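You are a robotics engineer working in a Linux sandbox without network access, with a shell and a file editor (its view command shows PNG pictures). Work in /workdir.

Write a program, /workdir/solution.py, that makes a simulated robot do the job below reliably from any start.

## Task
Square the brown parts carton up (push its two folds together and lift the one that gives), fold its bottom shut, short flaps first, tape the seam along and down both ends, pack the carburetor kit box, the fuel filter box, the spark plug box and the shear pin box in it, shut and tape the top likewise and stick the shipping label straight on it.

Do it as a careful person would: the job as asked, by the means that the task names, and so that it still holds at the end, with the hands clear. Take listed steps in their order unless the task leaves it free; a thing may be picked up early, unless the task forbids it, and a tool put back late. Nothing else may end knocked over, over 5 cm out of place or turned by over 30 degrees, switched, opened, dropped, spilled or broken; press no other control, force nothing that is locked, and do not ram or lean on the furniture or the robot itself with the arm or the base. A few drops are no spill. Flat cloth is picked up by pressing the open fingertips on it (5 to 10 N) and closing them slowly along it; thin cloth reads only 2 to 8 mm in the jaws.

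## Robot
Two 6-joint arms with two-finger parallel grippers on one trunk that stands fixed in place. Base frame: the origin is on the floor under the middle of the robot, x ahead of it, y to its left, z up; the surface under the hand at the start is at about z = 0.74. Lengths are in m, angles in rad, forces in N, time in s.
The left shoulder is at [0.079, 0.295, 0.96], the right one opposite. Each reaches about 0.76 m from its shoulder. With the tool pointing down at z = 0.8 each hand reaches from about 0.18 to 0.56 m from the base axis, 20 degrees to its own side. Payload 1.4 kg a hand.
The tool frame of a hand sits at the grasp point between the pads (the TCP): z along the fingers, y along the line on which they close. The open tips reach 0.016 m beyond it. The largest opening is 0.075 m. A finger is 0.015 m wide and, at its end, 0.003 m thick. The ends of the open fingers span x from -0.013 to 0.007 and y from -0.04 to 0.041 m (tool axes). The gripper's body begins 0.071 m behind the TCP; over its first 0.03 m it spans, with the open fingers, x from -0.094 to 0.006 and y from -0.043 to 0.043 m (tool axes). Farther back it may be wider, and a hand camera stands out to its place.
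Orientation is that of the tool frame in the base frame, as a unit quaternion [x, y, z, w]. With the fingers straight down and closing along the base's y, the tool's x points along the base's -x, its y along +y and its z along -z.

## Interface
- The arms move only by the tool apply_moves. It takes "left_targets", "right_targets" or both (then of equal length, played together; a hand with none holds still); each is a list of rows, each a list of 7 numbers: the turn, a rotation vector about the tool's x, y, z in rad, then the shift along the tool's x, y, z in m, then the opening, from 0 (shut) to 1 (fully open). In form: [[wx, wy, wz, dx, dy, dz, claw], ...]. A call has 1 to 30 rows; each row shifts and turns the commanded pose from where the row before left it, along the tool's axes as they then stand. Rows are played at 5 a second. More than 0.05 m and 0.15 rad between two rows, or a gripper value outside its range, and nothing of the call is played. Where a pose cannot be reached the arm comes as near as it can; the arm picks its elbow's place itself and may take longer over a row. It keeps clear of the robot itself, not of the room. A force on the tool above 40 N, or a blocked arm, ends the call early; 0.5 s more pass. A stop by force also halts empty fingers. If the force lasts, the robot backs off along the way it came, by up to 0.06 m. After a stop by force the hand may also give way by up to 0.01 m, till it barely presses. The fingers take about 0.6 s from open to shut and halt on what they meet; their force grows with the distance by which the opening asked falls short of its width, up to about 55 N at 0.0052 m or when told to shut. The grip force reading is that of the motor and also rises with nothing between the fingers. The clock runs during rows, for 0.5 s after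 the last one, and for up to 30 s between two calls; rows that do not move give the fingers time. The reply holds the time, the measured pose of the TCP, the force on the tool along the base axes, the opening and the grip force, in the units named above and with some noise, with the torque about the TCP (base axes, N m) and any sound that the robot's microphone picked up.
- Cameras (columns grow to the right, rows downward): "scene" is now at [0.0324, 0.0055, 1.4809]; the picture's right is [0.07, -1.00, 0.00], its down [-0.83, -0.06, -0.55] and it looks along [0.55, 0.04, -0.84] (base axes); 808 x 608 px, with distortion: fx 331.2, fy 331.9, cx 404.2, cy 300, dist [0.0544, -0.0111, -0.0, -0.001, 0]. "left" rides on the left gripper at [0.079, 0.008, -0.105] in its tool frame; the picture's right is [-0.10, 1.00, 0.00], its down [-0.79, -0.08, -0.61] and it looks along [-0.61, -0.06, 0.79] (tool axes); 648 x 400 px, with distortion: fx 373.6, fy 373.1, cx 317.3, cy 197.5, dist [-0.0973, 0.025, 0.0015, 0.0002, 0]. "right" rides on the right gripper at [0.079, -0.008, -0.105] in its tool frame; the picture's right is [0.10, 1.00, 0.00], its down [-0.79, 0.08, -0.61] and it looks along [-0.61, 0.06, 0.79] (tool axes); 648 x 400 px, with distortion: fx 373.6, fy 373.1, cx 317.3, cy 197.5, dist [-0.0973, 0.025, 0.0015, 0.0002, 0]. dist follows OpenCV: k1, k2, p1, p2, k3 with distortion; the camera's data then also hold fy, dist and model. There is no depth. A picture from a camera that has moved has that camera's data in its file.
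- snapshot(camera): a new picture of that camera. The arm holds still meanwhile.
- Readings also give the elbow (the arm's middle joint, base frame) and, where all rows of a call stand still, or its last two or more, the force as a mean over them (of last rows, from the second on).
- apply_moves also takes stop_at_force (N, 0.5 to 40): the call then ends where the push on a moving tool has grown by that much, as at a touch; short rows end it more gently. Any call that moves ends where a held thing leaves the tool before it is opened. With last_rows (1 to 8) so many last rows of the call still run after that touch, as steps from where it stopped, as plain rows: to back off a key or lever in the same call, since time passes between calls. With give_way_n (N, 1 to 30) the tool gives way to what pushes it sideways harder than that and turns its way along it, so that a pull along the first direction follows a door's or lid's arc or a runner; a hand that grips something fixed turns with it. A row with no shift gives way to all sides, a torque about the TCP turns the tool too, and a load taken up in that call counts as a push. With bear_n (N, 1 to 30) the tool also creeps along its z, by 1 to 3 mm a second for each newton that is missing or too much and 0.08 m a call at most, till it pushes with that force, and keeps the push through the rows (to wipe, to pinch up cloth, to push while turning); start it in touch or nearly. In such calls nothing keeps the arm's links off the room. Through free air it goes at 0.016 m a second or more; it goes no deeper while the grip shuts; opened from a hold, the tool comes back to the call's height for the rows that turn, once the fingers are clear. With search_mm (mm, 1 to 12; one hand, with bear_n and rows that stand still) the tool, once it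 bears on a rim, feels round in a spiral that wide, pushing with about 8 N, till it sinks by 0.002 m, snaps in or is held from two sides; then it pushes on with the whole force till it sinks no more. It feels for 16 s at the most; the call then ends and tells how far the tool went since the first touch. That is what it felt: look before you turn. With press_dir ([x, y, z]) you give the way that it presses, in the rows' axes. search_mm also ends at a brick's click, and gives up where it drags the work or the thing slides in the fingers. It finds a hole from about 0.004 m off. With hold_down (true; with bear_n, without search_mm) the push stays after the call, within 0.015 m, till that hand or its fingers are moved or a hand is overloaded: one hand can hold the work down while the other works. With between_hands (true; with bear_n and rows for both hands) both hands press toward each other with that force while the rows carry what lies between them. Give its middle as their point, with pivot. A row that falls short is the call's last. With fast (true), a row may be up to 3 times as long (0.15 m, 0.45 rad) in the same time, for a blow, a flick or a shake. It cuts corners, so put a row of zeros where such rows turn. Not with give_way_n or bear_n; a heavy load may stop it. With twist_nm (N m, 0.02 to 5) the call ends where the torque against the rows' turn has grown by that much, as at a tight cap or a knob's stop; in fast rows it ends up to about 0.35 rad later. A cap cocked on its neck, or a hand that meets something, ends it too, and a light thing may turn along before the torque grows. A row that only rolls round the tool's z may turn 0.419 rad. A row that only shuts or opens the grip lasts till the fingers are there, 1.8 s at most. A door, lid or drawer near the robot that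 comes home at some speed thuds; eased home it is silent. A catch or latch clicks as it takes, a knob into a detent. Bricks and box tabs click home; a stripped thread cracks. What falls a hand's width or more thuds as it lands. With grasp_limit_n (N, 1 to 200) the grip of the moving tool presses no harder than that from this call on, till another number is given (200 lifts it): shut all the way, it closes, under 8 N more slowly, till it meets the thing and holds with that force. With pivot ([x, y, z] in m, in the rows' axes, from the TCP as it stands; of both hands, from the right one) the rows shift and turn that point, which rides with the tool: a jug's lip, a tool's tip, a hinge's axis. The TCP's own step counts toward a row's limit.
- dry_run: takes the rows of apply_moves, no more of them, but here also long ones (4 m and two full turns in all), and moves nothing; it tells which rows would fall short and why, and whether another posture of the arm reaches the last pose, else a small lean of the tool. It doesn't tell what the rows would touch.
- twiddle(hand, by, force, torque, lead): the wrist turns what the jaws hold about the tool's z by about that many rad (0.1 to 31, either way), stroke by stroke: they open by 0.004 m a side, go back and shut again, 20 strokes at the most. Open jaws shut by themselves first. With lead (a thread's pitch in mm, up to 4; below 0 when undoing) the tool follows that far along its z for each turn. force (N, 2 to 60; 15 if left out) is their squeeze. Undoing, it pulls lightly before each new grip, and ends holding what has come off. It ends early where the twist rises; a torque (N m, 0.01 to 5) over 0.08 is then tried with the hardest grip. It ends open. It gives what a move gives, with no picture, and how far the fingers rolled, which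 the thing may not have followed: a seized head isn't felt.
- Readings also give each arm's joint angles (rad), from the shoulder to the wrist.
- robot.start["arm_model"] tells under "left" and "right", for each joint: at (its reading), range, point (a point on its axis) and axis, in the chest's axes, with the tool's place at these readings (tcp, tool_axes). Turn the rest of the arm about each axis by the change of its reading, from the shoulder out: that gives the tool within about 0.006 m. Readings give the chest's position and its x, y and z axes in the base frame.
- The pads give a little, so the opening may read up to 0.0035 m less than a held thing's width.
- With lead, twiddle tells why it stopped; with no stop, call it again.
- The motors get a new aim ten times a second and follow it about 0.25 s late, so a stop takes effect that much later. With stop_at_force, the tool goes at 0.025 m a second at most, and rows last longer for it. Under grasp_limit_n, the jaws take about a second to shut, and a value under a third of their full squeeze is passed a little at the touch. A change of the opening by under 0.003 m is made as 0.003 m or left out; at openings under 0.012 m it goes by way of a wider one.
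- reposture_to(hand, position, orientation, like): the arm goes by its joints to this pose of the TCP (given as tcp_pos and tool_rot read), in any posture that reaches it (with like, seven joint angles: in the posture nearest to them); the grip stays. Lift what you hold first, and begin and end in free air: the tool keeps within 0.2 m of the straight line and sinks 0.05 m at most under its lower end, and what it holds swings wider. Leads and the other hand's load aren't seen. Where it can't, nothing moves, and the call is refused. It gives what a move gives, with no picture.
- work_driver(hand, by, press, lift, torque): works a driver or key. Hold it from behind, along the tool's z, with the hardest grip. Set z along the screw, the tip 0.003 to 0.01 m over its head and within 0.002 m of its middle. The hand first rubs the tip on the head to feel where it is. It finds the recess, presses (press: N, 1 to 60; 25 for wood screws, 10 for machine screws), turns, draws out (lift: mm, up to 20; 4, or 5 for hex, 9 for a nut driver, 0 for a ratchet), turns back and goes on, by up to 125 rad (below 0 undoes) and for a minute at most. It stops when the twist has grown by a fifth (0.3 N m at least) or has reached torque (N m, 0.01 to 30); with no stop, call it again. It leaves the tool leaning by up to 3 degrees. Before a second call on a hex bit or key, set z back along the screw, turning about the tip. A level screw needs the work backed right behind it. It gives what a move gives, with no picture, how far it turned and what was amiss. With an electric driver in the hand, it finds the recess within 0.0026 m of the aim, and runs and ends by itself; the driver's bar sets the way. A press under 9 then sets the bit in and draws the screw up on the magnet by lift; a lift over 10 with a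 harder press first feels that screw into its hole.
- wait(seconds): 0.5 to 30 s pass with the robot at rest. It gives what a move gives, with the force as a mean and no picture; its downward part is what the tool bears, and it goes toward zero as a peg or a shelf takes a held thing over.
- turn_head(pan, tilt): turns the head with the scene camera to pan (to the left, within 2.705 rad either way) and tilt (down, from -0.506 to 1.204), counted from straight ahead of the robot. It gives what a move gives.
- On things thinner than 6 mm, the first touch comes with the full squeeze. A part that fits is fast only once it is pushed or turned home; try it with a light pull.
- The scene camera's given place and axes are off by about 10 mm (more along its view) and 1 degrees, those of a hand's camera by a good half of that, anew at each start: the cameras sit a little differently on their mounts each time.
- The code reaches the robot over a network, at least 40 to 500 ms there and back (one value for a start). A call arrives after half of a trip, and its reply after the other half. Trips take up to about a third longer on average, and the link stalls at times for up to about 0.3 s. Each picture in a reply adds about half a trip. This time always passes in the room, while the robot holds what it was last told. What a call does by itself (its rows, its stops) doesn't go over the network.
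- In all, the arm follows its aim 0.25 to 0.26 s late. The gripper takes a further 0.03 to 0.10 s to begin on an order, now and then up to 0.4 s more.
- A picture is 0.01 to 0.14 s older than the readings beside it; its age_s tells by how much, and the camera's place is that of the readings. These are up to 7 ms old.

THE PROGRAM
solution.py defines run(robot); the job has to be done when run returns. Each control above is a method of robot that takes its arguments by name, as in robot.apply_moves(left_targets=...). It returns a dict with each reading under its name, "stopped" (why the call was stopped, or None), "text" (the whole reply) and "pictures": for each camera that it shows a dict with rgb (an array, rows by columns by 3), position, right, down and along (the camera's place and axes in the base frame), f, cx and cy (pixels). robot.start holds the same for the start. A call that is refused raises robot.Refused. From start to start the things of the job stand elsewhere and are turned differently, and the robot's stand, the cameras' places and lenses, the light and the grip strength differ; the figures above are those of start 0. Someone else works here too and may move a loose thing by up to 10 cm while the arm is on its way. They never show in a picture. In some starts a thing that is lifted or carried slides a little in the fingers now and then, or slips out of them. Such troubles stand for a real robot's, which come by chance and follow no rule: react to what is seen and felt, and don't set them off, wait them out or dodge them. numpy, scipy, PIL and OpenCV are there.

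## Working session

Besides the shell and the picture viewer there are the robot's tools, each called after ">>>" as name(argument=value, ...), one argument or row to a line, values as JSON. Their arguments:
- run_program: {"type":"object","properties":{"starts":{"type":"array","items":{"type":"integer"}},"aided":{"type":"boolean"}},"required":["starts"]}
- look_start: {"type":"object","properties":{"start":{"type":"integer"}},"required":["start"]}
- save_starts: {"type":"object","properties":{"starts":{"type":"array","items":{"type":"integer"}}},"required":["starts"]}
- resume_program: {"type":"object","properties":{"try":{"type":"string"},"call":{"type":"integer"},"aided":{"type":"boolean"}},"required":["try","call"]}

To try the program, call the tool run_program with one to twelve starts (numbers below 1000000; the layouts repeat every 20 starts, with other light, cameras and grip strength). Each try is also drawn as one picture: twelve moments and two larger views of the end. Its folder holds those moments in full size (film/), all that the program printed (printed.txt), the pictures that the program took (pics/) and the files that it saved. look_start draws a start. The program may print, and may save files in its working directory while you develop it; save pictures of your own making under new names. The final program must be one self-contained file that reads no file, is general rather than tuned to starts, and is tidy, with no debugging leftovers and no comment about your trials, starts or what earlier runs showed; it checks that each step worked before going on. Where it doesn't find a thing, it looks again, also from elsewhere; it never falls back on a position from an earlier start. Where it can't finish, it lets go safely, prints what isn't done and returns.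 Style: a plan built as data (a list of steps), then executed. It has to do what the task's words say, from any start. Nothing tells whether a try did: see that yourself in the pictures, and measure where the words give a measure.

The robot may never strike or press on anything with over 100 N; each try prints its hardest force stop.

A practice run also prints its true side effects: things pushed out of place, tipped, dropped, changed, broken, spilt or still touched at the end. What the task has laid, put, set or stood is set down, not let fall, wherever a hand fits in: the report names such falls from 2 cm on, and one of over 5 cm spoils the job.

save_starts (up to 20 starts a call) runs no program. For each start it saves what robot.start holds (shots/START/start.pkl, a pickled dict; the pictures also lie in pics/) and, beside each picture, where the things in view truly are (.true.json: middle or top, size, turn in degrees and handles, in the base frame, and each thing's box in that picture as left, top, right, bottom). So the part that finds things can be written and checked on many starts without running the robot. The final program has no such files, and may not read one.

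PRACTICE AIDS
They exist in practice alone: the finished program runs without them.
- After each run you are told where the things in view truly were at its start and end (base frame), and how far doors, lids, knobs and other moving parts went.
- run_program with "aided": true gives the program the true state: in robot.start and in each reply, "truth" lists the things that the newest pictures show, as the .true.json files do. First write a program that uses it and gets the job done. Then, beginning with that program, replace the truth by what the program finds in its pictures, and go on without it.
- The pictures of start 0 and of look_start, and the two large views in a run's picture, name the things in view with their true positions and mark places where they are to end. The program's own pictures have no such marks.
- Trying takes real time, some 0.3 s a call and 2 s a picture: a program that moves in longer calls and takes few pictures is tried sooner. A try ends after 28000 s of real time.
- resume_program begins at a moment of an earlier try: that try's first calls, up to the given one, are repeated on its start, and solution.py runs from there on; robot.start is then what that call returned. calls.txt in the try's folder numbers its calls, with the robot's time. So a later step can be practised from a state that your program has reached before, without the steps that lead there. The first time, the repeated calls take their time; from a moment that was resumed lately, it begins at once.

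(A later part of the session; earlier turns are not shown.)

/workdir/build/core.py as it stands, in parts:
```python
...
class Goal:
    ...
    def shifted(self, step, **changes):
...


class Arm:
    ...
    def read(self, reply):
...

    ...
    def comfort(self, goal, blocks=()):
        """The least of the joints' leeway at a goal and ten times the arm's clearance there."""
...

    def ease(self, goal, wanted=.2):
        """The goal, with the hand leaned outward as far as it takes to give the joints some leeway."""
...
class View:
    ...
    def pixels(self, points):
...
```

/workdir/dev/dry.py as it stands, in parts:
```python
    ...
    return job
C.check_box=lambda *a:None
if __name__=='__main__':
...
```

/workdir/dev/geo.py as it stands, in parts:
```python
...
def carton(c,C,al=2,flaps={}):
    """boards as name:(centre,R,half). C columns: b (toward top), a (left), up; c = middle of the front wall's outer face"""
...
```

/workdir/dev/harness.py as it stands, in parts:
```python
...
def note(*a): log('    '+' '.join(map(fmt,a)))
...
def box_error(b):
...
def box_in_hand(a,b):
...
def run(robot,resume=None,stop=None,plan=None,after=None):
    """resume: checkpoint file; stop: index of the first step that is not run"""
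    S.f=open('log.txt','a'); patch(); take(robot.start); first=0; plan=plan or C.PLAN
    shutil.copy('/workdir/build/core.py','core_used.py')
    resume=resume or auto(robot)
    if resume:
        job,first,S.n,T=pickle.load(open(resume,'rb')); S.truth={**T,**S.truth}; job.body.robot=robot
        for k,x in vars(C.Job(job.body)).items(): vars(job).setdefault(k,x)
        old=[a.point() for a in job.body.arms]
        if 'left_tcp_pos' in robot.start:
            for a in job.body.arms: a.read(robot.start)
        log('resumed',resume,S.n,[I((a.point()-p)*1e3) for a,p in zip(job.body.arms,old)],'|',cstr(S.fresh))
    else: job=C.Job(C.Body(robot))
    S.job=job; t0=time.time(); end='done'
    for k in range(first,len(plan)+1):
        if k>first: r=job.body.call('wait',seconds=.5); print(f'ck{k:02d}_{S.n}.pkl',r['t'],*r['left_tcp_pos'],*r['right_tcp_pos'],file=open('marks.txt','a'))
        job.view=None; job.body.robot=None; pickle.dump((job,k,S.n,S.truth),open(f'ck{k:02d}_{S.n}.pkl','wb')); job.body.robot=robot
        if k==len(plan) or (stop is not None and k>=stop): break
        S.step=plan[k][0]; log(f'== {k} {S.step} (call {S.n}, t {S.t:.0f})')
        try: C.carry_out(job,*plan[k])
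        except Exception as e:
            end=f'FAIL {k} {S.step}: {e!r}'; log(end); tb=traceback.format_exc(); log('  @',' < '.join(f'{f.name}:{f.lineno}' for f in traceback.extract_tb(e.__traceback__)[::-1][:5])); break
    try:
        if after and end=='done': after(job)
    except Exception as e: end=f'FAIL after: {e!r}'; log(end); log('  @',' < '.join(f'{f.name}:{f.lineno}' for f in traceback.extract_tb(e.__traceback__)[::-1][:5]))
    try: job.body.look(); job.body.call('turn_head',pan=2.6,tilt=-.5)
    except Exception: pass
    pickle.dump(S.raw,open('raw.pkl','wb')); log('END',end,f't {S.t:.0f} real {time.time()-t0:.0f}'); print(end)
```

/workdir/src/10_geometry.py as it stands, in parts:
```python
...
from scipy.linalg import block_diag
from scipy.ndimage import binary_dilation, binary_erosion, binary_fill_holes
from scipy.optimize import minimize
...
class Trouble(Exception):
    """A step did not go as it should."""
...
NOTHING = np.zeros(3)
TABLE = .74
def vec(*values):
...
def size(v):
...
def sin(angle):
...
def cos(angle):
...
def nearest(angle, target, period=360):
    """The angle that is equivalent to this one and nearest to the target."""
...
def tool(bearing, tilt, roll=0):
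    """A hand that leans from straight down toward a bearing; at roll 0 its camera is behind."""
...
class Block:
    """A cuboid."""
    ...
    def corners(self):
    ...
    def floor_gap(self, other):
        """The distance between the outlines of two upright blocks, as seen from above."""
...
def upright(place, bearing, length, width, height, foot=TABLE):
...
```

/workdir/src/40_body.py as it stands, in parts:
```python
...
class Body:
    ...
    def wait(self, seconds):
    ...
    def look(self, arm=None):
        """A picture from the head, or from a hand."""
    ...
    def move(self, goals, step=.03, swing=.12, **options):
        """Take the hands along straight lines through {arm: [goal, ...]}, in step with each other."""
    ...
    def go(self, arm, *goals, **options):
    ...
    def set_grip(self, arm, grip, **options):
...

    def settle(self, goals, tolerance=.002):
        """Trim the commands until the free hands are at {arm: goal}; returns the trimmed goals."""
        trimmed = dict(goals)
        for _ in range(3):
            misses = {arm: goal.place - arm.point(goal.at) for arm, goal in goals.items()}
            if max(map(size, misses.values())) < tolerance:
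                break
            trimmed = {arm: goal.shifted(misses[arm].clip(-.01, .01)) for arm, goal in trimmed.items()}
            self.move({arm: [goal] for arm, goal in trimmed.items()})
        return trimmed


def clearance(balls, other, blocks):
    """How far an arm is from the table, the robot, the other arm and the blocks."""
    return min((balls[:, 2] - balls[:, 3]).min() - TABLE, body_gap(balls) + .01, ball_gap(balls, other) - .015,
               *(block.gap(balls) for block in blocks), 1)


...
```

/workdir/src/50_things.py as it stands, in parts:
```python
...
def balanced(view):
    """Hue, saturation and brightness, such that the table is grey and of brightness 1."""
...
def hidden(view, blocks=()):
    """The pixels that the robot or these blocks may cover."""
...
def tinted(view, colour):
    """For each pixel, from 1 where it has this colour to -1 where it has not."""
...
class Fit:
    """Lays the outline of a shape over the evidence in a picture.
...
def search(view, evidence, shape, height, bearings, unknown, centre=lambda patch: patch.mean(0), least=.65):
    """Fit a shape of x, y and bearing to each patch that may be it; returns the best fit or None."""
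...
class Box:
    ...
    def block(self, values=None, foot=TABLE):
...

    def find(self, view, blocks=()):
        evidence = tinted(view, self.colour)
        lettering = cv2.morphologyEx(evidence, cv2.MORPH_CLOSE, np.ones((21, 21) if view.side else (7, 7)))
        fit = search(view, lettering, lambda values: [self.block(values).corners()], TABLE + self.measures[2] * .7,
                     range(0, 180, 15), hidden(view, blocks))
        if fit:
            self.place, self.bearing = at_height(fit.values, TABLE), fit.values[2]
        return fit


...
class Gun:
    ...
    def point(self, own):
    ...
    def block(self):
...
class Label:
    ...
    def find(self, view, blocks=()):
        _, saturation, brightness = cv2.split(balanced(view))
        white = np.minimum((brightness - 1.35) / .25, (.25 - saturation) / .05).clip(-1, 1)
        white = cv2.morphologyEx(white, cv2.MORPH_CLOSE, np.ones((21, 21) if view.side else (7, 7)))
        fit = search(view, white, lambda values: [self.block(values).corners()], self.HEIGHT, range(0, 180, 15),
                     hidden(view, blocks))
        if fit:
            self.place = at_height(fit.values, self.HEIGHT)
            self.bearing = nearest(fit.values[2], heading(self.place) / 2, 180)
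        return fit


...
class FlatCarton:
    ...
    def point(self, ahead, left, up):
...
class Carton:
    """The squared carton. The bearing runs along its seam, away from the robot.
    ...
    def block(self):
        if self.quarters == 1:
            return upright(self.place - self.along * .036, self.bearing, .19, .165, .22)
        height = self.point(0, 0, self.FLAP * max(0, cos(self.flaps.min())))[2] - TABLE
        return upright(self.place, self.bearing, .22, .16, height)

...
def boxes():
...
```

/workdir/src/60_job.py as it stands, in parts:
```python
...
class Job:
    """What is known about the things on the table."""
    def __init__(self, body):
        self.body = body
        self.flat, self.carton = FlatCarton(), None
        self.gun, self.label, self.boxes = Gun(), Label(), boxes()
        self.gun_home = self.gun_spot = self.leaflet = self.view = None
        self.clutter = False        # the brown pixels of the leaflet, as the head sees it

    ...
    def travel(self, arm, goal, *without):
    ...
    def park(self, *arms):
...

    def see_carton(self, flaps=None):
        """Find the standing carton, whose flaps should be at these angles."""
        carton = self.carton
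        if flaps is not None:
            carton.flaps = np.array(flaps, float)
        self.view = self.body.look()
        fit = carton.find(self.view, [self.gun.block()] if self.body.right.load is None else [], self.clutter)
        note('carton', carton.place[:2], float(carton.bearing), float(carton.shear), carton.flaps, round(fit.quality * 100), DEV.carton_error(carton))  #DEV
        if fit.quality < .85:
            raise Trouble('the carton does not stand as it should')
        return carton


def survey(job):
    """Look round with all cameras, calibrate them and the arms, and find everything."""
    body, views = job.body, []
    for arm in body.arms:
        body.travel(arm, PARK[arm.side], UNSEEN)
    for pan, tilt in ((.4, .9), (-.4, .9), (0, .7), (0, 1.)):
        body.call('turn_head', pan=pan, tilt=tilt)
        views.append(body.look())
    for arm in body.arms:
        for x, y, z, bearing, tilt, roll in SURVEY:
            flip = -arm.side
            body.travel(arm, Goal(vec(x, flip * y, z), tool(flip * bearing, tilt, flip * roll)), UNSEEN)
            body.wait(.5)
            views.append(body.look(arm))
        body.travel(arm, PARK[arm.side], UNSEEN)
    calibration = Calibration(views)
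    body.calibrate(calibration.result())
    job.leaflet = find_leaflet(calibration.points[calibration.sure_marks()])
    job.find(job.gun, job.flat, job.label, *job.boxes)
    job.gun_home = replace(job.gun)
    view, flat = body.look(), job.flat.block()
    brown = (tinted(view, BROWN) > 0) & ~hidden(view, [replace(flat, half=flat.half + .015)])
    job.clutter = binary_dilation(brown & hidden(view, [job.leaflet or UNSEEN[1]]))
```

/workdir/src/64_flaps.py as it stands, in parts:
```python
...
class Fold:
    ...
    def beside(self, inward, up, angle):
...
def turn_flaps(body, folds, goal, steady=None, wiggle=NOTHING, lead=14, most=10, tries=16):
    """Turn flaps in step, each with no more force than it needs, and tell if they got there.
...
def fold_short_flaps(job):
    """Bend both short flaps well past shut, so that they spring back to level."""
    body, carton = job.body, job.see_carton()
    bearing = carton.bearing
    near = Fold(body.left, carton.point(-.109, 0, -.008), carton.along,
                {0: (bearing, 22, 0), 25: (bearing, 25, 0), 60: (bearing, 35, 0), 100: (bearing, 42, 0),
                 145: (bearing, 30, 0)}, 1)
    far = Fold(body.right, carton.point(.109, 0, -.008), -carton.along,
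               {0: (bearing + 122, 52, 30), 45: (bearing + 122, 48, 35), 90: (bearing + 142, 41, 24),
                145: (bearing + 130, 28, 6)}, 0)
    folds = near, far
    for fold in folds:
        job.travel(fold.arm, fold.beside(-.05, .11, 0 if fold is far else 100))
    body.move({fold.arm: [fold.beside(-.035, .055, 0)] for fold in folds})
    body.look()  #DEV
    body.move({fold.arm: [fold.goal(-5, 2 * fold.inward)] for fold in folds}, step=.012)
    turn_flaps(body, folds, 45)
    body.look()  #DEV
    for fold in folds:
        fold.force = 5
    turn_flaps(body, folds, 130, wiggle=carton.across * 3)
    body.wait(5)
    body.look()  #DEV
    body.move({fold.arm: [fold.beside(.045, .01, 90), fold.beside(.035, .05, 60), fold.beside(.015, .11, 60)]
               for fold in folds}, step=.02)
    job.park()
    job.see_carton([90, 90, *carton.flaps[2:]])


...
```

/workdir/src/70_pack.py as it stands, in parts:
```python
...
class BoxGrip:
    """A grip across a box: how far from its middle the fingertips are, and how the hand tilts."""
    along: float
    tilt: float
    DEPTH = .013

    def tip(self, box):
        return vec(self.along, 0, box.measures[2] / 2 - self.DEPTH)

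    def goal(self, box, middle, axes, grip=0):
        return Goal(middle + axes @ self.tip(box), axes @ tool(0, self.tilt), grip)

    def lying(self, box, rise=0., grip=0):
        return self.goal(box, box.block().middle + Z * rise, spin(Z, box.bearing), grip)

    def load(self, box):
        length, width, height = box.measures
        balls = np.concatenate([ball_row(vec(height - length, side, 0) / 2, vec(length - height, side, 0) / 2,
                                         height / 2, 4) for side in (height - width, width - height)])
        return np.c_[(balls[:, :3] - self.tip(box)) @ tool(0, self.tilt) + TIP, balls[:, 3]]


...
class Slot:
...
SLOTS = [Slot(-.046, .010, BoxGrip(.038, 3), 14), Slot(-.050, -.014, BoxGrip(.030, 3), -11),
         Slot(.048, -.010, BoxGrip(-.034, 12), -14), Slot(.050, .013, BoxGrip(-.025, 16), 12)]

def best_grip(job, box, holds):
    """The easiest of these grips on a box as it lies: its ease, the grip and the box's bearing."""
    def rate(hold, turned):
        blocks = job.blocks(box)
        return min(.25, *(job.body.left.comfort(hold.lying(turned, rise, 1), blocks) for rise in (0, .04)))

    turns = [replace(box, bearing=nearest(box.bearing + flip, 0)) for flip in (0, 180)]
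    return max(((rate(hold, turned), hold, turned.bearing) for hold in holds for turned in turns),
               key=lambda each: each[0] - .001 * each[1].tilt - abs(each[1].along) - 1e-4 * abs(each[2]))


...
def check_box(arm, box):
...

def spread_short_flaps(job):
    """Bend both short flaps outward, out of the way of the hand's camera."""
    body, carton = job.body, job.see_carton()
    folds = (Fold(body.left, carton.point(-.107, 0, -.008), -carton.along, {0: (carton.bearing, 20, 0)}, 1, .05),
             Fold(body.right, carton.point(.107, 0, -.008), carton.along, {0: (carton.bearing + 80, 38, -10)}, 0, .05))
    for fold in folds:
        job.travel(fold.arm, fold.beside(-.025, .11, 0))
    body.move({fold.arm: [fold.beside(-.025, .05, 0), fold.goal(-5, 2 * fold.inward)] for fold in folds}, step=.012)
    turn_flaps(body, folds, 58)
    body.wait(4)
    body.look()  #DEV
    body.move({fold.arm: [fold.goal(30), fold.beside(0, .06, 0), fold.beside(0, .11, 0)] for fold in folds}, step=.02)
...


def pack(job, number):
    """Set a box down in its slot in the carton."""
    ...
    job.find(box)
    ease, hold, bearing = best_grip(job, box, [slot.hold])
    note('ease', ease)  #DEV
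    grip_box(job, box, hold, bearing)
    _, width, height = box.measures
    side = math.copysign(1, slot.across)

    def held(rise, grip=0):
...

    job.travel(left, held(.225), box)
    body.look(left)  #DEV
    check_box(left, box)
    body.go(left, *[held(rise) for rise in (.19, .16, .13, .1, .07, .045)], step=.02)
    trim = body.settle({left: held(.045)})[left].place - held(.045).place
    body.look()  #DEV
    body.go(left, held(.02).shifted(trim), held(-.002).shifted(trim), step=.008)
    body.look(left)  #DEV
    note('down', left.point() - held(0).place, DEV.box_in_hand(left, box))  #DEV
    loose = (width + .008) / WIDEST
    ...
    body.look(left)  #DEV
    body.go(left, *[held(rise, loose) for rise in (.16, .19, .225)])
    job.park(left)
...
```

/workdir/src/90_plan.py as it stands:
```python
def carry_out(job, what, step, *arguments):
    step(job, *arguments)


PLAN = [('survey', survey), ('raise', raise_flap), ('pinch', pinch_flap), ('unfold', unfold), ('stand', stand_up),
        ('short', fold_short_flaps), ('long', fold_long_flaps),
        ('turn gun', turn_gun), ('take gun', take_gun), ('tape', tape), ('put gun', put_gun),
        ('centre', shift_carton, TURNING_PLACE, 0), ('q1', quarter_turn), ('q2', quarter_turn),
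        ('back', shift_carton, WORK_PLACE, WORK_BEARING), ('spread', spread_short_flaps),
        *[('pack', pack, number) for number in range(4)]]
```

View /workdir/pics/a.png

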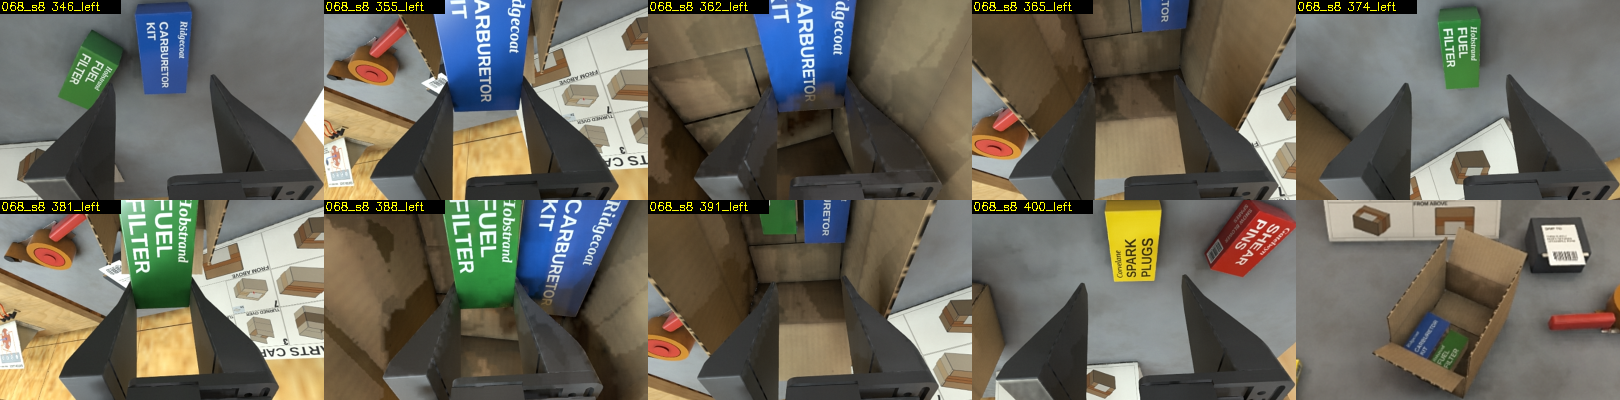

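```bash
cd /workdir; python3 - <<'EOF'
p='/workdir/src/40_body.py'; s=open(p).read()
a=s.index("    def settle"); b=s.index("def clearance")
s=s[:a]+'''    def creep(self, arm, *goals):
        """Go from goal to goal and make up for the joints' friction; returns what that adds."""
        trim = NOTHING
        for goal in goals:
            self.go(arm, goal.shifted(trim), step=.01)
            miss = goal.place - arm.point(goal.at)
            trim = (trim + .5 * miss).clip(-.012, .012)
            note('miss', miss)  #DEV
        return trim


'''+s[b:]
open(p,'w').write(s)

p='/workdir/src/50_things.py'; s=open(p).read()
s=s.replace("""        height = self.point(0, 0, self.FLAP * max(0, cos(self.flaps.min())))[2] - TABLE
        return upright(self.place, self.bearing, .22, .16, height)""","""        height = self.point(0, 0, self.FLAP * max(0, *map(cos, self.flaps)))[2] - TABLE
        near, far, left, right = (self.FLAP * sin(max(0, -angle)) for angle in self.flaps)
        return upright(self.place + (self.along * (far - near) + self.across * (left - right)) / 2, self.bearing,
                       .22 + near + far, .16 + left + right, height)""")
s=s.replace("""    def find(self, view, blocks=()):
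        evidence = tinted(view, self.colour)
        lettering = cv2.morphologyEx(evidence, cv2.MORPH_CLOSE, np.ones((21, 21) if view.side else (7, 7)))
        fit = search(view, lettering, lambda""","""    def evidence(self, view, lettering):
        return cv2.morphologyEx(tinted(view, self.colour), cv2.MORPH_CLOSE, np.ones((lettering, lettering)))

    def find(self, view, blocks=()):
        fit = search(view, self.evidence(view, 21 if view.side else 7), lambda""")
s=s.replace("""TABLE + self.measures[2] * .7,
                     range(0, 180, 15), hidden(view, blocks))""","""
                     TABLE + self.measures[2] * .7, range(0, 180, 15), hidden(view, blocks))""").replace("corners()], \n","corners()],\n")
open(p,'w').write(s)

p='/workdir/src/60_job.py'; s=open(p).read()
s=s.replace("""    def see_carton(""","""    def on_table(self, block):
        \"\"\"Whether the head saw the grey table top under this block, where nothing was in the way.\"\"\"
        view = self.first_view
        spots = [block.middle + block.axes @ (block.half * (i, j, -1)) for i in (-1, 0, 1) for j in (-1, 0, 1)]
        u, v = view.pixels(spots).round().astype(int).clip(0, np.array(view.rgb.shape[1::-1]) - 1).T
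        return view.table[v, u].all()

    def see_carton(""")
s=s.replace("""    job.clutter = binary""","""    _, saturation, brightness = cv2.split(balanced(view))
    things = hidden(view, [replace(block, half=block.half + .015) for block in job.blocks()[:-1]])
    view.table, job.first_view = binary_closing((saturation < .2) & (brightness > .5) | things, iterations=2), view
    job.clutter = binary""")
s=s.replace("self.leaflet = self.view = None","self.leaflet = self.first_view = self.view = None")
open(p,'w').write(s)
p='/workdir/src/10_geometry.py'; s=open(p).read()
s=s.replace("import binary_dilation","import binary_closing, binary_dilation")
open(p,'w').write(s)

p='/workdir/src/70_pack.py'; s=open(p).read()
s=s.replace("    DEPTH = .013\n","    depth: float = .013\n").replace("self.DEPTH","self.depth")
s=s.replace('''how far from its middle the fingertips are, and how the hand tilts."""''','''the fingertips' distance from its middle, the hand's tilt and its depth."""''')
a=s.index("def best_grip"); b=s.index("def spread_short")
s=s[:a]+'''ANY_GRIPS = [BoxGrip(along, tilt, .018) for along in (0, -.025, .025) for tilt in (0, 10, 20, 30, 40)]
WORK_AREA = upright(vec(.4, 0), 0, .42, .47, .01)


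def grip_ease(job, box, hold, lying):
    blocks = job.blocks(box)
    return min(.25, *(job.body.left.comfort(hold.lying(lying, rise, 1), blocks) for rise in (0, .04)))


def best_grip(job, box, holds):
    """The easiest of these grips on a box as it lies: its ease, the grip and the box's bearing."""
    turns = [replace(box, bearing=nearest(box.bearing + flip, 0)) for flip in (0, 180)]
    return max(((grip_ease(job, box, hold, turned), hold, turned.bearing) for hold in holds for turned in turns),
               key=lambda each: each[0] - .001 * each[1].tilt - abs(each[1].along) - 1e-4 * abs(each[2]))


def grip_box(job, box, hold, bearing):
    """Look at a box from close by, take it and lift it off the table."""
    body, left = job.body, job.body.left
    box.bearing = bearing
    job.travel(left, replace(hold, along=-.015).lying(box, .075, 1))
    body.wait(.5)
    seen = replace(box)
    if not seen.find(body.look(left)) or size(seen.place - box.place) > .025 or abs(
            nearest(seen.bearing - bearing, 0, 180)) > 15:
        raise Trouble(f'the {box.name} is not where it was')
    note('box', seen.place - box.place, nearest(seen.bearing - bearing, 0, 180), DEV.box_error(seen))  #DEV
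    box.place, box.bearing = seen.place, nearest(seen.bearing, bearing, 180)
    body.go(left, left.ease(hold.lying(box, .055, 1)), step=.02)
    trim = body.creep(left, *[hold.lying(box, rise, 1) for rise in (.035, .024, .014, .006, 0)])
    body.set_grip(left, 0, grasp_limit_n=15)
    left.load = hold.load(box)
    body.go(left, hold.lying(box, .015).shifted(trim), left.ease(hold.lying(box, .05)), step=.012)


def see_grip(job, box, hold):
    """How the box truly sits in the hand."""
    left = job.body.left
    if abs(left.opening - box.measures[1] + .001) > .005:
        raise Trouble(f'the {box.name} is not between the fingers')
    view, tip, turn = job.body.look(left), left.point(), left.turn()

    def shape(values):
        axes = turn @ tool(0, values[1]).T
        middle = tip - axes @ BoxGrip(*values[:3]).tip(box) + axes[:, 1] * values[3]
        return [Block(middle, axes, vec(*box.measures) / 2).corners()]

    fit = Fit(view, box.evidence(view, 31), shape, [(hold.along, hold.tilt, hold.depth, 0)], (.006, 6, .004, .002),
              balanced(view)[..., 2] < 0)
    note('held', fit.values[[0, 2, 3]], float(fit.values[1]), hold.along, hold.tilt, round(fit.quality * 100), DEV.box_in_hand(left, box))  #DEV
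    return hold


def put_box(job, box, hold, spot):
    """Set the held box down on the table."""
    body, left = job.body, job.body.left
    job.travel(left, hold.lying(spot, .05), box)
    trim = body.creep(left, *[hold.lying(spot, rise) for rise in (.025, .012, .004, -.003)])
    body.set_grip(left, 1)
    left.load, box.place, box.bearing = None, spot.place, spot.bearing
    body.go(left, hold.lying(box, .03, 1).shifted(trim), left.ease(hold.lying(box, .08, 1)), step=.015)
    job.park(left)


def free_spot(job, box, hold):
    """A spot out of the way, from which a box is easy to pack."""
    blocks, packing = job.blocks(box), SLOTS[job.boxes.index(box)].hold
    spots = [replace(box, place=vec(x, y, TABLE), bearing=bearing) for x in np.arange(.3, .54, .03)
             for y in np.arange(.27, .52, .03) for bearing in (-30, 0, 30)]

    def merit(spot):
        room = min(.045 + spot.block().floor_gap(WORK_AREA), *(spot.block().floor_gap(block) for block in blocks))
        if room < .02 or not job.on_table(replace(spot.block(), half=spot.block().half + (.02, .02, 0))):
            return -1
        return min(4 * room, grip_ease(job, box, hold, spot), grip_ease(job, box, packing, spot)) - .1 * size(
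            spot.place - box.place)

    best = max(spots, key=merit)
    if merit(best) < 0:
        raise Trouble(f'there is no room for the {box.name}')
    return best


def move_box(job, box):
    job.find(box)
    _, hold, bearing = best_grip(job, box, ANY_GRIPS)
    spot = free_spot(job, box, hold)
    note('move', box.name, _, hold.along, hold.tilt, spot.place, spot.bearing)  #DEV
    grip_box(job, box, hold, bearing)
    put_box(job, box, see_grip(job, box, hold), spot)
    job.find(box)


def clear_work_area(job):
    for box in sorted(job.boxes, key=lambda box: -box.place[1]):
        if box.block().floor_gap(WORK_AREA) < 0:
            move_box(job, box)


'''+s[b:]
s=s.replace("""    ease, hold, bearing = best_grip(job, box, [slot.hold])
    note('ease', ease)  #DEV
    grip_box(job, box, hold, bearing)
""","""    if best_grip(job, box, [slot.hold])[0] < .13:
        move_box(job, box)
    _, hold, bearing = best_grip(job, box, [slot.hold])
    grip_box(job, box, hold, bearing)
""")
s=s.replace("""    body.look(left)  #DEV
    check_box(left, box)
    body.go(left, *[held(rise) for rise in (.19, .16, .13, .1, .07, .045)], step=.02)
    trim = body.settle({left: held(.045)})[left].place - held(.045).place
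    body.look()  #DEV
    body.go(left, held(.02).shifted(trim), held(-.002).shifted(trim), step=.008)
    body.look(left)  #DEV
""","""    hold = see_grip(job, box, hold)
    body.go(left, *[held(rise) for rise in (.19, .16, .13, .1)], step=.02)
    trim = body.creep(left, *[held(rise) for rise in (.075, .055, .04, .025, .01, -.002)])
    body.look(left)  #DEV
""")
s=s.replace("job.travel(left, held(.225), box)","job.travel(left, held(.24), box)").replace("(.16, .19, .225)","(.16, .19, .23)")
open(p,'w').write(s)

p='/workdir/src/64_flaps.py'; s=open(p).read()
s=s.replace("{0: (bearing, 22, 0), 25:","{-45: (bearing, 42, 0), 0: (bearing, 24, 0), 25:").replace("""60: (bearing, 35, 0), 100: (bearing, 42, 0),
                 145""","""60: (bearing, 35, 0),
                 100: (bearing, 42, 0), 145""")
s=s.replace("""{0: (bearing + 122, 52, 30), 45: (bearing + 122, 48, 35), 90: (bearing + 142, 41, 24),
                145:""","""{-45: (bearing + 110, 52, 30), 0: (bearing + 122, 52, 30), 45: (bearing + 122, 48, 35),
                90: (bearing + 142, 41, 24), 145:""")
s=s.replace("""    for fold in folds:
        job.travel(fold.arm, fold.beside(-.05, .11, 0 if fold is far else 100))
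    body.move({fold.arm: [fold.beside(-.035, .055, 0)] for fold in folds})
    body.look()  #DEV
    body.move({fold.arm: [fold.goal(-5, 2 * fold.inward)] for fold in folds}, step=.012)
    turn_flaps(body, folds, 45)""","""    edges = [(fold, Carton.FLAP * sin(angle), Carton.FLAP * cos(angle) - .02, angle)
             for fold, angle in zip(folds, np.minimum(carton.flaps, 0))]
    for fold, inward, _, _ in edges:
        job.travel(fold.arm, fold.beside(inward - .04, .11, -45))
    body.move({fold.arm: [fold.beside(inward - .035, up, angle)] for fold, inward, up, angle in edges})
    body.look()  #DEV
    body.move({fold.arm: [replace(fold.beside(inward - .005, up, angle), push=2 * fold.inward)]
               for fold, inward, up, angle in edges}, step=.012)
    turn_flaps(body, folds, 45)""")
open(p,'w').write(s)
p='/workdir/src/90_plan.py'; s=open(p).read()
s=s.replace("range(4)]]","""range(4)],
        ('short', fold_short_flaps), ('long', fold_long_flaps), ('take gun', take_gun), ('tape', tape), ('put gun', put_gun),
        ('return gun', return_gun)]""")
open(p,'w').write(s)
p='/workdir/dev/dry.py'; s=open(p).read()
s=s.replace("C.check_box=lambda *a:None","C.see_grip=lambda j,b,h:h; C.Job.on_table=lambda *a:True")
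open(p,'w').write(s)
p='/workdir/dev/harness.py'; s=open(p).read()
s=s.replace("        old=[a.point()","        if job.first_view is None: job.on_table=bool\n        old=[a.point()")
open(p,'w').write(s)
EOF
python3 dev/build.py;  python3 dev/dry.py 8,7 15 22 2; cut -c1-24 runs/068_start8/marks.txt
```

```text
8 spread 26s; pack 53s; pack 54s; pack 52s; pack 32s; short 30s; long 40s
7 spread 26s; pack 53s; pack 58s; pack 52s; pack 32s; short 30s; long 40s
ck16_341.pkl 562.0 0.272
ck17_369.pkl 600.9 0.271
ck18_395.pkl 639.2 0.270
```

```bash
cd /workdir; ls; wc -l src/*.py
```

```text
__pycache__
build
dev
pics
runs
shots
solution.py
src
start0
  142 src/10_geometry.py
  181 src/20_arm.py
  193 src/30_camera.py
  160 src/40_body.py
  370 src/50_things.py
  105 src/60_job.py
  132 src/62_square.py
  122 src/64_flaps.py
  223 src/66_tape.py
   68 src/68_turn.py
  193 src/70_pack.py
   12 src/90_plan.py
 1901 total
```

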